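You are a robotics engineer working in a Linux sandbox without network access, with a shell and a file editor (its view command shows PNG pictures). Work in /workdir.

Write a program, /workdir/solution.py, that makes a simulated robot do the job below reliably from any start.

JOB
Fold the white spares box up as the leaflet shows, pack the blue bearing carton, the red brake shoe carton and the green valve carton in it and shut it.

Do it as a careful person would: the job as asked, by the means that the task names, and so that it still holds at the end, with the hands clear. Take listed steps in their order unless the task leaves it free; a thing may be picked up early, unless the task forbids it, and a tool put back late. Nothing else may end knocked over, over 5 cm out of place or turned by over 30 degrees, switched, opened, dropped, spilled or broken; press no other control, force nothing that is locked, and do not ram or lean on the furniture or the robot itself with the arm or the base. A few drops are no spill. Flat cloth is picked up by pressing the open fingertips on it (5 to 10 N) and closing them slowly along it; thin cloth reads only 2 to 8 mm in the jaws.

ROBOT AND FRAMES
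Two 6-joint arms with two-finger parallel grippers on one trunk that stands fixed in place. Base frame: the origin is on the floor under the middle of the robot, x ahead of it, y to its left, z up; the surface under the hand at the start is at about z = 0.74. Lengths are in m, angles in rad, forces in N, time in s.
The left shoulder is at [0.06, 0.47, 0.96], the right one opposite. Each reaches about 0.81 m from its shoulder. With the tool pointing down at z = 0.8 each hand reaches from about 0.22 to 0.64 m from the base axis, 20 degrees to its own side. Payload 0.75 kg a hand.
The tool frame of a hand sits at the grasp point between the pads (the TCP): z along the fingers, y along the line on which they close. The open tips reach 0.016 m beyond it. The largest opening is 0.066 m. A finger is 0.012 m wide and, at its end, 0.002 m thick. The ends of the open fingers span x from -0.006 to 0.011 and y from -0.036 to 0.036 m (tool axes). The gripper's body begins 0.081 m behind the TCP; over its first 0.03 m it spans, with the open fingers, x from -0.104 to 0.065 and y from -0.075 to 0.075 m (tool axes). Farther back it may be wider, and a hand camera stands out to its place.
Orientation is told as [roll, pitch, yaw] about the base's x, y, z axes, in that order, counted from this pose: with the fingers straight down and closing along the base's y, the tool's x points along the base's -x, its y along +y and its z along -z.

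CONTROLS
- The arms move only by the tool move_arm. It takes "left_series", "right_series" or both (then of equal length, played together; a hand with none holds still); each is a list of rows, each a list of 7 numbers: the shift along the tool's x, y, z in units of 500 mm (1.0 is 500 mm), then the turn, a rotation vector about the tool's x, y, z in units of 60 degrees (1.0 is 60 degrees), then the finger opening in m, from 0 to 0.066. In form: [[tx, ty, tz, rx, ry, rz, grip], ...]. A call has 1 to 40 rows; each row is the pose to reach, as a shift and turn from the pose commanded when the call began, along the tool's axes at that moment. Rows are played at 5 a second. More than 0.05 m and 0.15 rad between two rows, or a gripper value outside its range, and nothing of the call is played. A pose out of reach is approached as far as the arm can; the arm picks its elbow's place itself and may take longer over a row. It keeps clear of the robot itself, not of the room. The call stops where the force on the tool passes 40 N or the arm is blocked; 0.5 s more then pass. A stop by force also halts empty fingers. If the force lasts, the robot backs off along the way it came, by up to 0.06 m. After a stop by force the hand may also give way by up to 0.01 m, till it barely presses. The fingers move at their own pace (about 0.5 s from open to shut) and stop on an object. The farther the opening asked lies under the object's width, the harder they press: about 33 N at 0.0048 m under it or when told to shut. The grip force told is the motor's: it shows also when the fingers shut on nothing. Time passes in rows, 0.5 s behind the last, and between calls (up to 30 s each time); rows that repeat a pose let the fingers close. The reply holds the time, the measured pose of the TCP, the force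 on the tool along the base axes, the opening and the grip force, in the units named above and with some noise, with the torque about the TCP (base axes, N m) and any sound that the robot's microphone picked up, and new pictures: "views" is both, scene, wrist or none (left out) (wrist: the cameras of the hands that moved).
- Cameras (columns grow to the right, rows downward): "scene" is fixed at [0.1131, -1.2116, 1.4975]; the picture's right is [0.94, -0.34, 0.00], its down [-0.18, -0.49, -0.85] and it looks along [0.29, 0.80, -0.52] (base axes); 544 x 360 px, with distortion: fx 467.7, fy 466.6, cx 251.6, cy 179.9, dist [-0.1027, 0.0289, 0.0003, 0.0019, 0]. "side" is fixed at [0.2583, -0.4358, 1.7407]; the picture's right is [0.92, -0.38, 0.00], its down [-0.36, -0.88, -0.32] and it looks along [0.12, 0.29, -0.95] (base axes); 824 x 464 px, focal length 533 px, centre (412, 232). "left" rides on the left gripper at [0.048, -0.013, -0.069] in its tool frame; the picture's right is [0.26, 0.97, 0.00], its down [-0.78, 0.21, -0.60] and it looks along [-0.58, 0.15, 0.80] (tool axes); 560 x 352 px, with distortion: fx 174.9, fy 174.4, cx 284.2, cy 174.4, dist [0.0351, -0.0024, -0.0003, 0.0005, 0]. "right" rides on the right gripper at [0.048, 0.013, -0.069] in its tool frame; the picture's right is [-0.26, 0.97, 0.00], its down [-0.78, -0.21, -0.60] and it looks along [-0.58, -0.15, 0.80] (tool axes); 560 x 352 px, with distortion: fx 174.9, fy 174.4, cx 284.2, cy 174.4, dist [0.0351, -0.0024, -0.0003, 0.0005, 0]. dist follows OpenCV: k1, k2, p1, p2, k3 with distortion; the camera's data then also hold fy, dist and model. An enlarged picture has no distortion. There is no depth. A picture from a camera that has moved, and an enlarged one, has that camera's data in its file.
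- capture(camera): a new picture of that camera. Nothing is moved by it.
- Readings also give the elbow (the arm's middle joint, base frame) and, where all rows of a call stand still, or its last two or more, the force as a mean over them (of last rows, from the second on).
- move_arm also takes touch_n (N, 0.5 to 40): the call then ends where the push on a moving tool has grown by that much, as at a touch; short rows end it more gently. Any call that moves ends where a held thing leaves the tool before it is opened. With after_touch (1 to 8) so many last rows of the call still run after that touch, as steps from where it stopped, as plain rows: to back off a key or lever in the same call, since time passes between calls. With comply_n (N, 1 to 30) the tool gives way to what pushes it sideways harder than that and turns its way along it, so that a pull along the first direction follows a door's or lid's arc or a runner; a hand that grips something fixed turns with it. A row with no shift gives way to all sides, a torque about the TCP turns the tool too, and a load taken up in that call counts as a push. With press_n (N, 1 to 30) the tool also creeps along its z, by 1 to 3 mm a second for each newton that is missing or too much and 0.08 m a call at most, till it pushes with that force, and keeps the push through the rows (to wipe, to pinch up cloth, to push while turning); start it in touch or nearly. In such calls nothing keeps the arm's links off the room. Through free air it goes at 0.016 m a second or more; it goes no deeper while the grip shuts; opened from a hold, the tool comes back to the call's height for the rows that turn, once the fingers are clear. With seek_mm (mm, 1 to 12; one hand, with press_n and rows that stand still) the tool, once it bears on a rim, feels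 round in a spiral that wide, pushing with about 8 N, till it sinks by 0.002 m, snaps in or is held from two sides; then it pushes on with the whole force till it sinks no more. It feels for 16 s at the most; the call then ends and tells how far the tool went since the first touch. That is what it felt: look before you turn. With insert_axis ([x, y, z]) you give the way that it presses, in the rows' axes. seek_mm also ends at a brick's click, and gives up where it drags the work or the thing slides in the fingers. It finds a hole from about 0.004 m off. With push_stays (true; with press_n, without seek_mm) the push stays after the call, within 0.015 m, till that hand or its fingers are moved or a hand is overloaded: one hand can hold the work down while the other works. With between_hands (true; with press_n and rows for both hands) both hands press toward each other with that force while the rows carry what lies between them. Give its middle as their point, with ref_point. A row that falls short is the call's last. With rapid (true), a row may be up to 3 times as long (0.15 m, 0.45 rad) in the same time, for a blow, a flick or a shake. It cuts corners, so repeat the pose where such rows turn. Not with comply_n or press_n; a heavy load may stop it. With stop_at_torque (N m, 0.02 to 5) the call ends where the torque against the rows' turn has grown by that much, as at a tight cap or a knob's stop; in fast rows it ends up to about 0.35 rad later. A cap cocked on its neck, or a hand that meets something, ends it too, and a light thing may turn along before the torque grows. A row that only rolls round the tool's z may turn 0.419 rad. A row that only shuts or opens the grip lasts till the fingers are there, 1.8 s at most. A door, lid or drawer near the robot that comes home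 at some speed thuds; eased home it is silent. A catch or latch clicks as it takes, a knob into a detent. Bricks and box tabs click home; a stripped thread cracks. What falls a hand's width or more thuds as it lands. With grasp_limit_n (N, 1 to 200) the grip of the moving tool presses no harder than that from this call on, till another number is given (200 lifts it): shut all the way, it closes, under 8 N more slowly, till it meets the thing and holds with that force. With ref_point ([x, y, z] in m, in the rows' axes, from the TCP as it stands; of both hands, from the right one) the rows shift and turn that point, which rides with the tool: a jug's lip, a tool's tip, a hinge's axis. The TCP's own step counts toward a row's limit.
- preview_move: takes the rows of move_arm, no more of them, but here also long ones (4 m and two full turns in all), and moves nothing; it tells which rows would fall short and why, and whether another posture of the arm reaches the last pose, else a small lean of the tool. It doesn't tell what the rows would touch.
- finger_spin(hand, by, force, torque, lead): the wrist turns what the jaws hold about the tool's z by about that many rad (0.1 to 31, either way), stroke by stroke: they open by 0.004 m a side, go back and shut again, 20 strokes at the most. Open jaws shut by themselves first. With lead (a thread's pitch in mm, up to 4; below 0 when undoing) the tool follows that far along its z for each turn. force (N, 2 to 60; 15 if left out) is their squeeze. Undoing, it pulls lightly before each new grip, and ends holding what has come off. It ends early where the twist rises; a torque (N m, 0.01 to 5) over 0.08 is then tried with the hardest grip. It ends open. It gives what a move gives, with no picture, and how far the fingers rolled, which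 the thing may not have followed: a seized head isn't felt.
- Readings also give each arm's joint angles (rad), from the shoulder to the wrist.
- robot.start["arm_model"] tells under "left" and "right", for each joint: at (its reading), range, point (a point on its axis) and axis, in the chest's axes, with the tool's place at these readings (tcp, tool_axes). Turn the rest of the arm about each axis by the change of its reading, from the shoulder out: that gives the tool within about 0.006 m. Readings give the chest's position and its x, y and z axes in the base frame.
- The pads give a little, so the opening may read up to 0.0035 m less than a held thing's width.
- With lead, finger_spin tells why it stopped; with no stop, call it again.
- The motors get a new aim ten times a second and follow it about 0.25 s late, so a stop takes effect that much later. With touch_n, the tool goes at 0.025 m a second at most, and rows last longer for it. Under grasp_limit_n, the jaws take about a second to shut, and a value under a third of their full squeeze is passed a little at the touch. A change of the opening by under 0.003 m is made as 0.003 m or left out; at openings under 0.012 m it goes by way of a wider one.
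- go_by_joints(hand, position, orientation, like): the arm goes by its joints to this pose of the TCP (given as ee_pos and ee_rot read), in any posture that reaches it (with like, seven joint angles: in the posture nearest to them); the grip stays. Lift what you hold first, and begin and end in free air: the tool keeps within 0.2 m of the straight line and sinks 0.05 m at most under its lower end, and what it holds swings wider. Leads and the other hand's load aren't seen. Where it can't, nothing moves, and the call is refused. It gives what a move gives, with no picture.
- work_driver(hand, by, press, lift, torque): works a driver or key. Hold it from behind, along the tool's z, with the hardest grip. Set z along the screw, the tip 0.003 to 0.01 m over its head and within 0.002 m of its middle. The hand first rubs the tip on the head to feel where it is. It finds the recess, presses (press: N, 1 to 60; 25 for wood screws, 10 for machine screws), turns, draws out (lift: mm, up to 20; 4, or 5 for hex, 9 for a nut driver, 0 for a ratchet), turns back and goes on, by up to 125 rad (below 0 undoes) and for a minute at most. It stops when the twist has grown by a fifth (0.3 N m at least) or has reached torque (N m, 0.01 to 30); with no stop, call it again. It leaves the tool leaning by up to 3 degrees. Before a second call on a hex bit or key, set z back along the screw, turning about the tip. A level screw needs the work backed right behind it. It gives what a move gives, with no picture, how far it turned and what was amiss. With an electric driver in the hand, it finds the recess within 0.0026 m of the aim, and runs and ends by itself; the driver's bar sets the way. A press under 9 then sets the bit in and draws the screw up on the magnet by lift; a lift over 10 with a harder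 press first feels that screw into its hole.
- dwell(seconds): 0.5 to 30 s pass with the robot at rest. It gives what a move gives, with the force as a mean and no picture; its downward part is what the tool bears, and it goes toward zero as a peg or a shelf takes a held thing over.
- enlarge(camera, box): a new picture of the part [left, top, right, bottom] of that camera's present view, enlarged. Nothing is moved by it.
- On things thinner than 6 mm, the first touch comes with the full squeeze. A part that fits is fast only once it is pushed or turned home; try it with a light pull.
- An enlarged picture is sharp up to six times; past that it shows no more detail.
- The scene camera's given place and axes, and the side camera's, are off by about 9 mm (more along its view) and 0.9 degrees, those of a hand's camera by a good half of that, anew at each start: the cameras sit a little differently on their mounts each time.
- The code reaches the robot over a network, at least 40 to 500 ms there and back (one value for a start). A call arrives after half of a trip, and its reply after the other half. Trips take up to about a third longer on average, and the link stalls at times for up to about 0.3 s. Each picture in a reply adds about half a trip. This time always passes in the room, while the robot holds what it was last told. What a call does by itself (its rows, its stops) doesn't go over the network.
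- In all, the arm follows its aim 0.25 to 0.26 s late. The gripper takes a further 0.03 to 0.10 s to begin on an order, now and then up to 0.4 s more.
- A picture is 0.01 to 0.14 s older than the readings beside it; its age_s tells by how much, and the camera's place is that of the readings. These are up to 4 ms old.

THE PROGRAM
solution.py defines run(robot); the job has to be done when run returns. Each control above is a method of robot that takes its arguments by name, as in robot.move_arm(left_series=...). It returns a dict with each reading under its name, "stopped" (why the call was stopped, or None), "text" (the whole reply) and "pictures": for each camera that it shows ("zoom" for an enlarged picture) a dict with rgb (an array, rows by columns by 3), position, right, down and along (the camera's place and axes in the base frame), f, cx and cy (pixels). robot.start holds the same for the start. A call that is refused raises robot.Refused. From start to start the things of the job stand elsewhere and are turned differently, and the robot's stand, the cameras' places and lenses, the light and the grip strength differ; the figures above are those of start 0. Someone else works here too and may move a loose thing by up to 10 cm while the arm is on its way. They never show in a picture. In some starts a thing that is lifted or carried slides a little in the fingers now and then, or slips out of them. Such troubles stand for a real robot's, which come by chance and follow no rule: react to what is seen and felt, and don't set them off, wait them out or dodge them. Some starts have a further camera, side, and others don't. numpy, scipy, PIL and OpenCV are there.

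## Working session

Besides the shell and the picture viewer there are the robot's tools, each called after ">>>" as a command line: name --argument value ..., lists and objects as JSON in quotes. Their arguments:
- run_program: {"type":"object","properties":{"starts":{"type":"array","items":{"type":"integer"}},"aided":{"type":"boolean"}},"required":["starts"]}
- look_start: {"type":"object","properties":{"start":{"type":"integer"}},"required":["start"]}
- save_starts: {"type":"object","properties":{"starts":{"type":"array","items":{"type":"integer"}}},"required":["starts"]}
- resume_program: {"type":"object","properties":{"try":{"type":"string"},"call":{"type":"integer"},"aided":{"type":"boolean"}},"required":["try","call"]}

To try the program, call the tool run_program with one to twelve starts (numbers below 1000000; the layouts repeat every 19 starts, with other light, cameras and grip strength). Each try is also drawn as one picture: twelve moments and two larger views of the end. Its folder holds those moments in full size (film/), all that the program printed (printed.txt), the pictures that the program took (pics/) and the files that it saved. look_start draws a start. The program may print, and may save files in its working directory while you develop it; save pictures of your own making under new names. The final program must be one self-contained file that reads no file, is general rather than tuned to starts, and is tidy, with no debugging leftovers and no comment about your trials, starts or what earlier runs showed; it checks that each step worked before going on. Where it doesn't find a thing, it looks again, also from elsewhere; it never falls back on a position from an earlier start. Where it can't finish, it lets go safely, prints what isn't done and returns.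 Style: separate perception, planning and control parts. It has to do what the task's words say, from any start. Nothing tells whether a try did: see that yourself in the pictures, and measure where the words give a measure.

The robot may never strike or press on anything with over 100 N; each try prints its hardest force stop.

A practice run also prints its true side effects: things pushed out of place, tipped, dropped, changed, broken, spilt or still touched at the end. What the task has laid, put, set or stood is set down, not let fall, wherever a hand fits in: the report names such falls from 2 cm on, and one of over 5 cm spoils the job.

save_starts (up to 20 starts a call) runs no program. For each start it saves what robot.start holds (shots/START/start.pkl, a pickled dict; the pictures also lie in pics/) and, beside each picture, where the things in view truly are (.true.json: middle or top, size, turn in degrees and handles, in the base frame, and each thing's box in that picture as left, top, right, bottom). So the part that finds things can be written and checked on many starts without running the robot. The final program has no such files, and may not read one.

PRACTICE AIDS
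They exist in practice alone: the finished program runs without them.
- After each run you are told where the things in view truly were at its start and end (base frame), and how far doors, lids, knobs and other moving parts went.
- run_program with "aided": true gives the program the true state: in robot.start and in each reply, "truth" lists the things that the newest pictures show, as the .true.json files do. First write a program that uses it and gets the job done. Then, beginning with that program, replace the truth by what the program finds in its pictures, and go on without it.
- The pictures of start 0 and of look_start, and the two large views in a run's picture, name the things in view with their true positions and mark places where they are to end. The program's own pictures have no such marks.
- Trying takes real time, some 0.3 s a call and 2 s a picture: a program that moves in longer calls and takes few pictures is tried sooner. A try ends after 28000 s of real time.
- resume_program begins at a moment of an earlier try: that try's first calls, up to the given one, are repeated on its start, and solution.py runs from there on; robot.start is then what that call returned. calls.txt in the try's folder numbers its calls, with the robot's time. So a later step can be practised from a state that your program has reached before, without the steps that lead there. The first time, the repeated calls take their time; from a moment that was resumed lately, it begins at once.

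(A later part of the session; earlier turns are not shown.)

View /workdir/v/a.png

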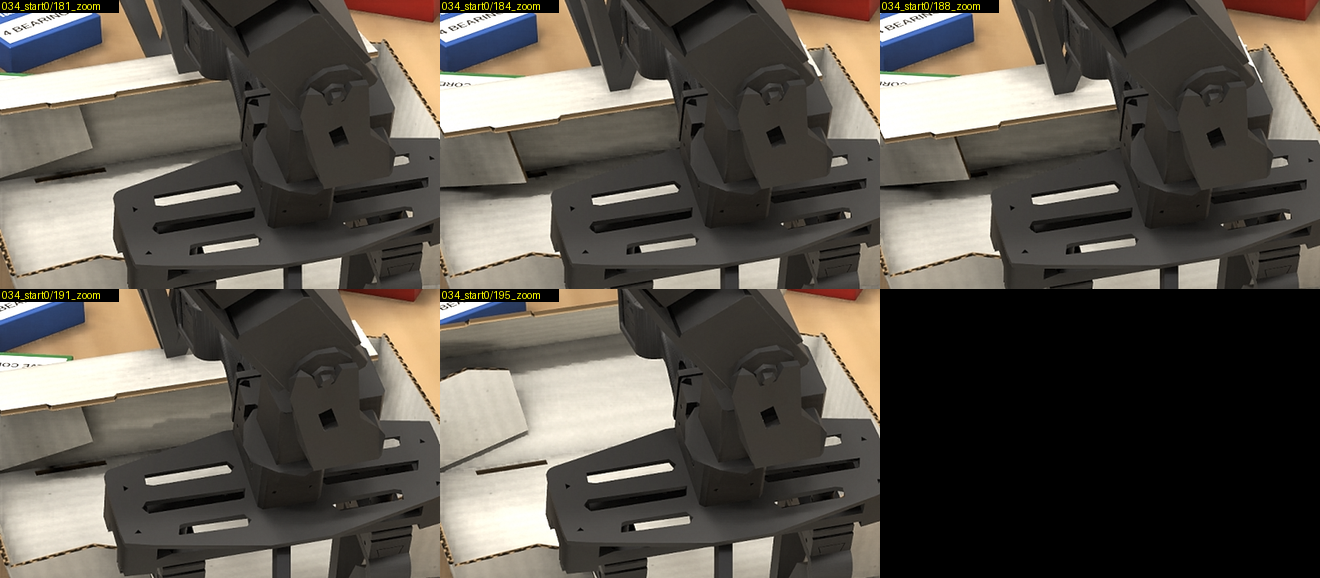

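```bash
cd /workdir && ls -la . src exp tools && cat b.sh z.sh && cat src/a_geom.py src/b_model.py src/c_control.py
```

```text
.:
total 96
drwxr-xr-x 11 agent agent  4096 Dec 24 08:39 .
drwxr-xr-x 22 root  root   4096 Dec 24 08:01 ..
drwxr-xr-x  2 agent agent  4096 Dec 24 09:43 __pycache__
-rw-r--r--  1 agent agent   183 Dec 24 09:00 b.sh
drwxr-xr-x  2 agent agent  4096 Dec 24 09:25 exp
-rw-r--r--  1 agent agent    64 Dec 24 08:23 out.txt
drwxr-xr-x  2 agent agent  4096 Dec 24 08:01 pics
drwxr-xr-x 34 agent agent  4096 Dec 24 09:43 runs
drwxr-xr-x 41 agent agent  4096 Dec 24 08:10 shots
-rw-r--r--  1 agent agent 38823 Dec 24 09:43 solution.py
drwxr-xr-x  2 agent agent  4096 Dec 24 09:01 src
drwxr-xr-x  3 agent agent  4096 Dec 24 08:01 start0
drwxr-xr-x  2 agent agent  4096 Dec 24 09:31 tools
drwxr-xr-x  2 agent agent  4096 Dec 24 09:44 v
-rw-r--r--  1 agent agent   221 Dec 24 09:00 z.sh

exp:
total 60
drwxr-xr-x  2 agent agent 4096 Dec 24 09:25 .
drwxr-xr-x 11 agent agent 4096 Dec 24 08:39 ..
-rw-r--r--  1 agent agent 1176 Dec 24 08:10 e1.py
-rw-r--r--  1 agent agent 1782 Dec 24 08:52 e10.py
-rw-r--r--  1 agent agent  586 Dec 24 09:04 e11.py
-rw-r--r--  1 agent agent 1117 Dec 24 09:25 e12.py
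-rw-r--r--  1 agent agent  523 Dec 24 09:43 e13.py
-rw-r--r--  1 agent agent 1568 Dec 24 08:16 e2.py
-rw-r--r--  1 agent agent  932 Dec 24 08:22 e3.py
-rw-r--r--  1 agent agent 1952 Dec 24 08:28 e4.py
-rw-r--r--  1 agent agent 1021 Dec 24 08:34 e5.py
-rw-r--r--  1 agent agent 1225 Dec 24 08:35 e6.py
-rw-r--r--  1 agent agent 1842 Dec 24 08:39 e7.py
-rw-r--r--  1 agent agent 2334 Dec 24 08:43 e8.py
-rw-r--r--  1 agent agent 1285 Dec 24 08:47 e9.py

src:
total 68
drwxr-xr-x  2 agent agent  4096 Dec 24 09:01 .
drwxr-xr-x 11 agent agent  4096 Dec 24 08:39 ..
-rw-r--r--  1 agent agent  5551 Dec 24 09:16 a_geom.py
-rw-r--r--  1 agent agent  3409 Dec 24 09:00 b_model.py
-rw-r--r--  1 agent agent  3023 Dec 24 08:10 base0.py
-rw-r--r--  1 agent agent  7078 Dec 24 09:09 c_control.py
-rw-r--r--  1 agent agent  2547 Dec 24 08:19 cal_s0.py
-rw-r--r--  1 agent agent  5087 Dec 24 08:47 dev0.py
-rw-r--r--  1 agent agent  3933 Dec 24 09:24 dev1.py
-rw-r--r--  1 agent agent 11244 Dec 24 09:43 e_skills.py
-rw-r--r--  1 agent agent  4538 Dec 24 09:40 res.py

tools:
total 64
drwxr-xr-x  2 agent agent 4096 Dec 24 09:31 .
drwxr-xr-x 11 agent agent 4096 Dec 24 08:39 ..
-rw-r--r--  1 agent agent 5068 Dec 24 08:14 cal0.py
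-rw-r--r--  1 agent agent 2357 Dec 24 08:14 cal1.py
-rw-r--r--  1 agent agent  859 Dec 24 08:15 cal2.py
-rw-r--r--  1 agent agent  851 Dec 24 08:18 cal3.py
-rw-r--r--  1 agent agent  237 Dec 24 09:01 env.py
-rw-r--r--  1 agent agent  138 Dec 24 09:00 logs.py
-rw-r--r--  1 agent agent 1749 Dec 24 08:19 mkcal0.py
-rw-r--r--  1 agent agent 2601 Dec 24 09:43 mock.py
-rw-r--r--  1 agent agent  891 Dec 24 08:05 mont.py
-rw-r--r--  1 agent agent  247 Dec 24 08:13 rect.py
-rw-r--r--  1 agent agent  381 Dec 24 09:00 res.py
-rw-r--r--  1 agent agent  955 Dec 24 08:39 top.py
-rw-r--r--  1 agent agent  466 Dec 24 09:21 txt.py
cd /workdir; rm -f v/*.png; cat src/a_geom.py src/b_model.py src/c_control.py src/e_skills.py src/cal_s0.py src/res.py src/dev1.py $@ > solution.py; python3 -m py_compile solution.py
cd /workdir; d=$(ls -d runs/* | tail -1); echo $d; date; cat $d/out.txt | cut -c1-220 | tr -s " "| head -${3:-70}; ls $d/pics/*zoom.png >/dev/null 2>&1 && python3 tools/mont.py v/a.png ${1:-3} ${2:-480} $d/pics/*zoom.png
"""Fold the white spares box, pack the three cartons into it and shut it."""
import cv2
import numpy as np
from scipy.ndimage import map_coordinates
from scipy.optimize import least_squares

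# ======================================================================================
# Geometry
# ======================================================================================

EX, EY, EZ = np.eye(3)
HANDS = ("left", "right")
MM = 0.001
DEG = np.pi / 180
OPEN = 0.066


class Trouble(Exception):
    """A step cannot be carried out."""


def unit(v):
    v = np.asarray(v, float)
    return v / np.linalg.norm(v)


def ray(angle):
    return np.array([np.cos(angle), np.sin(angle)])


def cross(a, b):
    return a[..., [1, 2, 0]] * b[..., [2, 0, 1]] - a[..., [2, 0, 1]] * b[..., [1, 2, 0]]


def rot(vector):
    """Rotation matrix of a rotation vector."""
    return cv2.Rodrigues(np.asarray(vector, float))[0]


def rotvec(matrix):
    skew = np.array([matrix[2, 1] - matrix[1, 2], matrix[0, 2] - matrix[2, 0], matrix[1, 0] - matrix[0, 1]]) / 2
    if np.trace(matrix) > 2.9999:
        return skew
    return cv2.Rodrigues(np.ascontiguousarray(matrix))[0].ravel()


def pose(position=(0, 0, 0), rotation=None):
    matrix = np.eye(4)
    matrix[:3, 3] = position
    if rotation is not None:
        matrix[:3, :3] = rotation
    return matrix


def inverse(matrix):
    return pose(-matrix[:3, :3].T @ matrix[:3, 3], matrix[:3, :3].T)


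def apply(matrix, points):
    return np.asarray(points, float) @ matrix[:3, :3].T + matrix[:3, 3]


def turn_about(point, vector):
    """The motion that turns by a rotation vector about a point."""
    rotation = rot(vector)
    return pose(point - rotation @ point, rotation)


def pose_gap(goal, now):
    """Shift and turn, along the outer axes, that lead from one pose to the other."""
    return np.concatenate([goal[:3, 3] - now[:3, 3], rotvec(goal[:3, :3] @ now[:3, :3].T)])


def nudged(matrix, gap):
    return pose(matrix[:3, 3] + gap[:3], rot(gap[3:]) @ matrix[:3, :3])


def orthonormal(matrix):
    u, _, v = np.linalg.svd(matrix)
    return u @ v


def tool_axes(along, closing):
    """Tool orientation from the direction of the fingers and, roughly, the line they close on."""
    z = unit(along)
    y = unit(closing - z * (z @ closing))
    return np.column_stack([cross(y, z), y, z])


def wrap(angle):
    return (angle + np.pi) % (2 * np.pi) - np.pi


class Chain:
    """Kinematics of one arm, both as its motors read and as it truly stands.

    The true pose is that of the tip frame: tool axes, midway between the ends of the fingers.
    `errors` holds joint offsets, sag under gravity, the shift and turn of the foot, and the
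    shift and turn of the camera on its mount.
    """

    JOINTS = [0, 1, 3, 4, 5, 6]
    TIP = np.array([0.0025, 0.0, 0.016])
    SPREAD = np.r_[[0.04] * 6, [1e-6, 0.002, 0.004, 0.01, 0.01, 1e-6], [0.005] * 3, [0.01] * 3, [0.006] * 3, [0.01] * 3]

    def __init__(self, model, chest):
        self.rest = np.array(model["at"])[self.JOINTS]
        self.limits = np.array(model["range"])[self.JOINTS]
        self.points = apply(chest, np.array(model["point"])[self.JOINTS])
        self.axes = np.array([unit(chest[:3, :3] @ a) for a in np.array(model["axis"])[self.JOINTS]])
        self.tool = chest @ pose(model["tcp"], orthonormal(np.array(model["tool_axes"]).T))
        self.errors = np.zeros(len(self.SPREAD))
        self.tip = self.TIP.copy()

    def links(self, q):
        """Tool pose as read, with a point on each joint's axis and that axis."""
        rotation, shift = np.eye(3), np.zeros(3)
        points, axes = np.empty((6, 3)), np.empty((6, 3))
        for j, change in enumerate(q - self.rest):
            points[j], axes[j] = rotation @ self.points[j] + shift, rotation @ self.axes[j]
            rotation = rotation @ rot(self.axes[j] * change)
            shift = points[j] - rotation @ self.points[j]
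        return pose(shift, rotation) @ self.tool, points, axes

    def load(self, q):
        """Torque of gravity on each joint."""
        tool, points, axes = self.links(q)
        masses = ((0.8, (points[1] + points[2]) / 2, 2), (0.8, (points[2] + points[4]) / 2, 3),
                  (1.0, apply(tool, [0, 0, -0.12]), 6))
        torque = np.zeros(6)
        for mass, centre, borne_by in masses:
            lever = centre - points[:borne_by]
            torque[:borne_by] += 9.8 * mass * (axes[:borne_by, 1] * lever[:, 0] - axes[:borne_by, 0] * lever[:, 1])
        return torque

    def true_tool(self, q, errors, load=None):
        load = self.load(q) if load is None else load
        foot = pose(errors[12:15]) @ turn_about(self.points[0], errors[15:18])
        return foot @ self.links(q + errors[:6] + errors[6:12] * load)[0]

    def tip_pose(self, q):
        return self.true_tool(q, self.errors) @ pose(self.tip)

    def solve(self, goal, q):
        """Joint readings near q at which the tip frame truly is at the goal, and the miss left."""
        for _ in range(25):
            now = self.tip_pose(q)
            gap = pose_gap(goal, now)
            miss = np.linalg.norm(gap[:3]) + 0.1 * np.linalg.norm(gap[3:])
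            if miss < 1e-4:
                break
            _, points, axes = self.links(q)
            jacobian = np.vstack([cross(axes, now[:3, 3] - points).T, axes.T])
            step = np.linalg.solve(jacobian.T @ jacobian + 2e-5 * np.eye(6), jacobian.T @ gap)
            q = np.clip(q + step / max(1.0, abs(step).max() / 0.5), *self.limits.T)
        return q, miss



# ======================================================================================
# The box
# ======================================================================================
# Box frame: origin on the table under the middle of the base, y toward the front wall, z up.
# The "near" side is that of negative x. Panels are drawn as they lie in the flat blank, in mm.

CARD = 2.7 * MM


class Panel:
    """A stiff panel: its parent, a point on its crease, the way it extends from there, its outline."""

    def __init__(self, parent, crease, outward, outline):
        self.parent = parent
        self.crease = np.array([*np.multiply(crease, MM), CARD / 2])
        self.outward = np.array([*outward, 0.0])
        self.outline = np.array([[x * MM, y * MM, CARD / 2] for x, y in outline])
        if np.sum(cross(self.outline, np.roll(self.outline, -1, 0))[:, 2]) < 0:
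            self.outline = self.outline[::-1]
        self.length = np.max((self.outline - self.crease) @ self.outward)

    def frame(self, aside=0.0):
        """Crease frame in the flat blank: x outward, z up, moved along the box's x or y by `aside`."""
        along = cross(EZ, self.outward)
        return pose(self.crease + aside * abs(along), np.column_stack([self.outward, along, EZ]))


def make_panels():
    def mirrored(half):
        return half + [(-x, y) for x, y in half[::-1]]

    panels = {
        "base": Panel(None, (0, 0), (0, 1), mirrored([(101.5, -81.5), (101.5, 81.5)])),
        "front": Panel("base", (0, 81.5), (0, 1), mirrored([(102.2, 81.5), (102.2, 134.5)])),
        "top": Panel("front", (0, 134.5), (0, 1), mirrored([(98, 134.5), (98, 141.3)])),
        "inner": Panel("top", (0, 141.3), (0, 1), mirrored([(98, 141.3), (95.2, 191)])),
        "back": Panel("base", (0, -81.5), (0, -1), mirrored([(100.7, -134.9), (100.7, -81.5)])),
        "lid": Panel("back", (0, -134.9), (0, -1), mirrored([(97.2, -287.7), (97.2, -134.9)])),
        "flap": Panel("lid", (0, -287.7), (0, -1), mirrored([(80.7, -332.3), (92, -287.7)])),
    }
    side = [(101.5, -78.4), (153.5, -78.4), (153.5, 78.4), (101.5, 78.4)]
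    ear = [(104, 78.3), (151.5, 78.3), (151.5, 117.5), (141.7, 137), (104, 137)]
    wing = [(97.2, -140.5), (105.2, -141.8), (113.9, -147.2), (123, -157.7), (132.4, -171.8), (141.6, -189.6),
            (141.6, -262.7), (97.2, -280.3)]
    for name, s in (("near", -1), ("far", 1)):
        panels[name + " side"] = Panel("base", (101.5 * s, 0), (s, 0), [(x * s, y) for x, y in side])
        for end, e in (("front", 1), ("back", -1)):
            panels[f"{name} {end} ear"] = Panel(name + " side", (128 * s, 78.3 * e), (0, e),
                                                [(x * s, y * e) for x, y in ear])
        panels[name + " wing"] = Panel("lid", (97.2 * s, -226), (s, 0), [(x * s, y) for x, y in wing])
    return panels


PANELS = make_panels()


def folded(name, angles):
    """The motion that takes a panel from the flat blank to its place at these crease angles."""
    panel = PANELS[name]
    if panel.parent is None:
        return np.eye(4)
    return folded(panel.parent, angles) @ turn_about(panel.crease, cross(panel.outward, EZ) * angles.get(name, 0.0))


def rest_angle(bend, held):
    """Where a crease springs back to from a bend that was brief or was held for a while."""
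    return max(0.0, 0.63 * (bend - 7.5 * DEG) if held else 0.6 * (bend - 15 * DEG))

# ======================================================================================
# Control
# ======================================================================================

DOWN = np.diag([-1.0, 1.0, -1.0])


def read_pose(reply, hand):
    roll, pitch, yaw = reply[hand + "_ee_rot"]
    return pose(reply[hand + "_ee_pos"], rot(EZ * yaw) @ rot(EY * pitch) @ rot(EX * roll) @ DOWN)


class Arm:
    """One arm: what it reads, what it was told, and how far its soft joints trail."""

    SAG = np.array([0, -0.0007, 0, 0, -0.008, 0])
    FRICTION = np.array([0.002, 0.007, 0.009, 0.004, 0.004, 0.003])
    LOAD_FRICTION = np.array([0, 0.0008, 0, 0, 0, 0])
    STIFFNESS = np.array([50.0, 280.0, 240.0, 80.0, 45.0, 12.0])

    def __init__(self, name, start):
        self.name = name
        chest = pose(start["chest position"], np.array(start["chest axes"]).T)
        self.chain = Chain(start["arm_model"][name], chest)
        self.read(start)
        self.grip = float(np.clip(self.opening, 0, OPEN))
        self.restart()

    def read(self, reply):
        self.reading = read_pose(reply, self.name)
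        self.opening = reply[self.name + "_opening"]
        self.force = np.array(reply[self.name + "_wrist_force"])
        self.squeeze = reply[self.name + "_grasp_force"]
        q = np.array(reply[self.name + "_joint angles"])[Chain.JOINTS]
        tool, points, axes = self.chain.links(q)
        jacobian = cross(axes, tool[:3, 3] - points).T
        self.q = q + jacobian.T @ np.linalg.solve(jacobian @ jacobian.T + 0.01 * np.eye(3), (self.reading - tool)[:3, 3])

    def restart(self):
        """The robot takes the measured pose as the commanded one."""
        self.aim = self.reading
        self.wanted_q = self.q
        self.sense = np.zeros(6)
        self.push = np.zeros(3)
        self.trims = 0

    def trim(self):
        """In free air: average the misses since the last restart into the commanded pose. Gives the change."""
        self.trims += 1
        change = pose_gap(self.reading, self.chain.links(self.wanted_q)[0]) / self.trims
        self.aim = nudged(self.aim, change)
        self.wanted_q = self.wanted_q + (self.q - self.wanted_q) / self.trims
        return np.linalg.norm(change[:3]) + 0.1 * np.linalg.norm(change[3:])

    @property
    def tip(self):
        return self.chain.tip_pose(self.q)

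    @property
    def wanted(self):
        return self.chain.tip_pose(self.wanted_q)

    def row(self, q, grip, push, origin):
        """The row that brings the joints to q and the tip to push, led by as much as they will trail."""
        self.sense = np.clip(self.sense + (q - self.wanted_q) / 0.002, -1, 1)
        load = self.chain.load(q)
        lead = self.SAG * load + self.sense * (self.FRICTION + self.LOAD_FRICTION * abs(load))
        tool, points, axes = self.chain.links(q)
        lead += cross(axes, apply(tool, Chain.TIP) - points) @ push / self.STIFFNESS
        gap = pose_gap(self.chain.links(q + lead)[0], self.aim)
        self.aim = nudged(self.aim, gap / max(1, np.linalg.norm(gap[:3]) / 0.049, np.linalg.norm(gap[3:]) / 0.148))
        self.wanted_q, self.grip, self.push = q, grip, push
        step = inverse(origin) @ self.aim
        return [*map(float, step[:3, 3] / 0.5), *map(float, rotvec(step[:3, :3]) / (60 * DEG)), float(grip)]

    def grasp_axes(self, along, closing):
        """Tool orientation for these fingers, of the two possible the one that leaves the wrist least rolled."""
        axes = tool_axes(along, closing)
        outward = unit([1.0, -np.sign(self.chain.points[0, 1]), 0.0])
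        return axes if axes[:, 0] @ (outward + EZ) < 0 else tool_axes(along, -closing)

    def reaches(self, tip):
        q, miss = self.chain.solve(tip, self.wanted_q)
        return miss < MM and bool(np.all(abs(q[:, None] - self.chain.limits) > 0.03))


class Way:
    """A waypoint: true pose of the tip frame, finger opening, and the force that the tip is to exert."""

    def __init__(self, tip, grip, push=(0.0, 0.0, 0.0)):
        self.tip, self.grip, self.push = tip, float(np.clip(grip, 0, OPEN)), np.array(push, float)


class Rig:
    """The robot: turns waypoints into rows and keeps the readings."""

    def __init__(self, robot):
        self.robot = robot
        self.reply = robot.start
        self.arms = {hand: Arm(hand, robot.start) for hand in HANDS}

    def call(self, control, **arguments):
        reply = getattr(self.robot, control)(**arguments)
        if "left_ee_pos" in reply:
            self.reply = reply
            for arm in self.arms.values():
                arm.read(reply)
        return reply

    def plan(self, hand, ways, step, turn):
        """Joint readings, opening and push for each row along straight lines through the waypoints."""
        arm = self.arms[hand]
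        tip, q, push, rows = arm.wanted, arm.wanted_q, arm.push, []
        for way in ways:
            gap = pose_gap(way.tip, tip)
            lengths = np.linalg.norm([gap[:3], gap[3:], way.push - push], axis=1) / [step, turn, 4.0]
            count = max(1, int(np.ceil(lengths.max())))
            for part in np.arange(1, count + 1) / count:
                q, miss = arm.chain.solve(nudged(tip, gap * part), q)
                if miss > 3 * MM:
                    raise Trouble(f"the {hand} hand cannot reach {way.tip[:3, 3].round(3)}")
                rows.append((q, way.grip, push + (way.push - push) * part))
            tip, push = way.tip, way.push
        return rows

    def move(self, left=None, right=None, step=0.04, turn=0.13, **options):
        """Move through the waypoints. True if the move ran to its end."""
        plans = {hand: self.plan(hand, ways, step, turn) for hand, ways in zip(HANDS, (left, right)) if ways}
        count = max(map(len, plans.values()))
        for first in range(0, count, 40):
            for hand, rows in plans.items():
                arm, origin = self.arms[hand], self.arms[hand].aim
                options[hand + "_series"] = [arm.row(*rows[min(i, len(rows) - 1)], origin)
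                                             for i in range(first, min(count, first + 40))]
            reply = self.call("move_arm", **options)
            halted = [hand for hand in plans
                      if reply["stopped"] or any(key.startswith(hand + " hand out of reach") for key in reply)]
            for hand in halted:
                self.arms[hand].restart()
            if halted:
                return False
        return True

    def approach(self, **ways):
        """Come to the last waypoint of each hand by way of those before it, which lie in free air."""
        for _ in range(3):
            if self.move(**{hand: path[:-1] for hand, path in ways.items()}):
                if max([self.arms[hand].trim() for hand in ways]) < 5 * MM:
                    break
            ways = {hand: path[-2:] for hand, path in ways.items()}
        return self.move(**{hand: path[-1:] for hand, path in ways.items()}, step=0.008)

    def wait(self, seconds):
        self.call("dwell", seconds=seconds)
```

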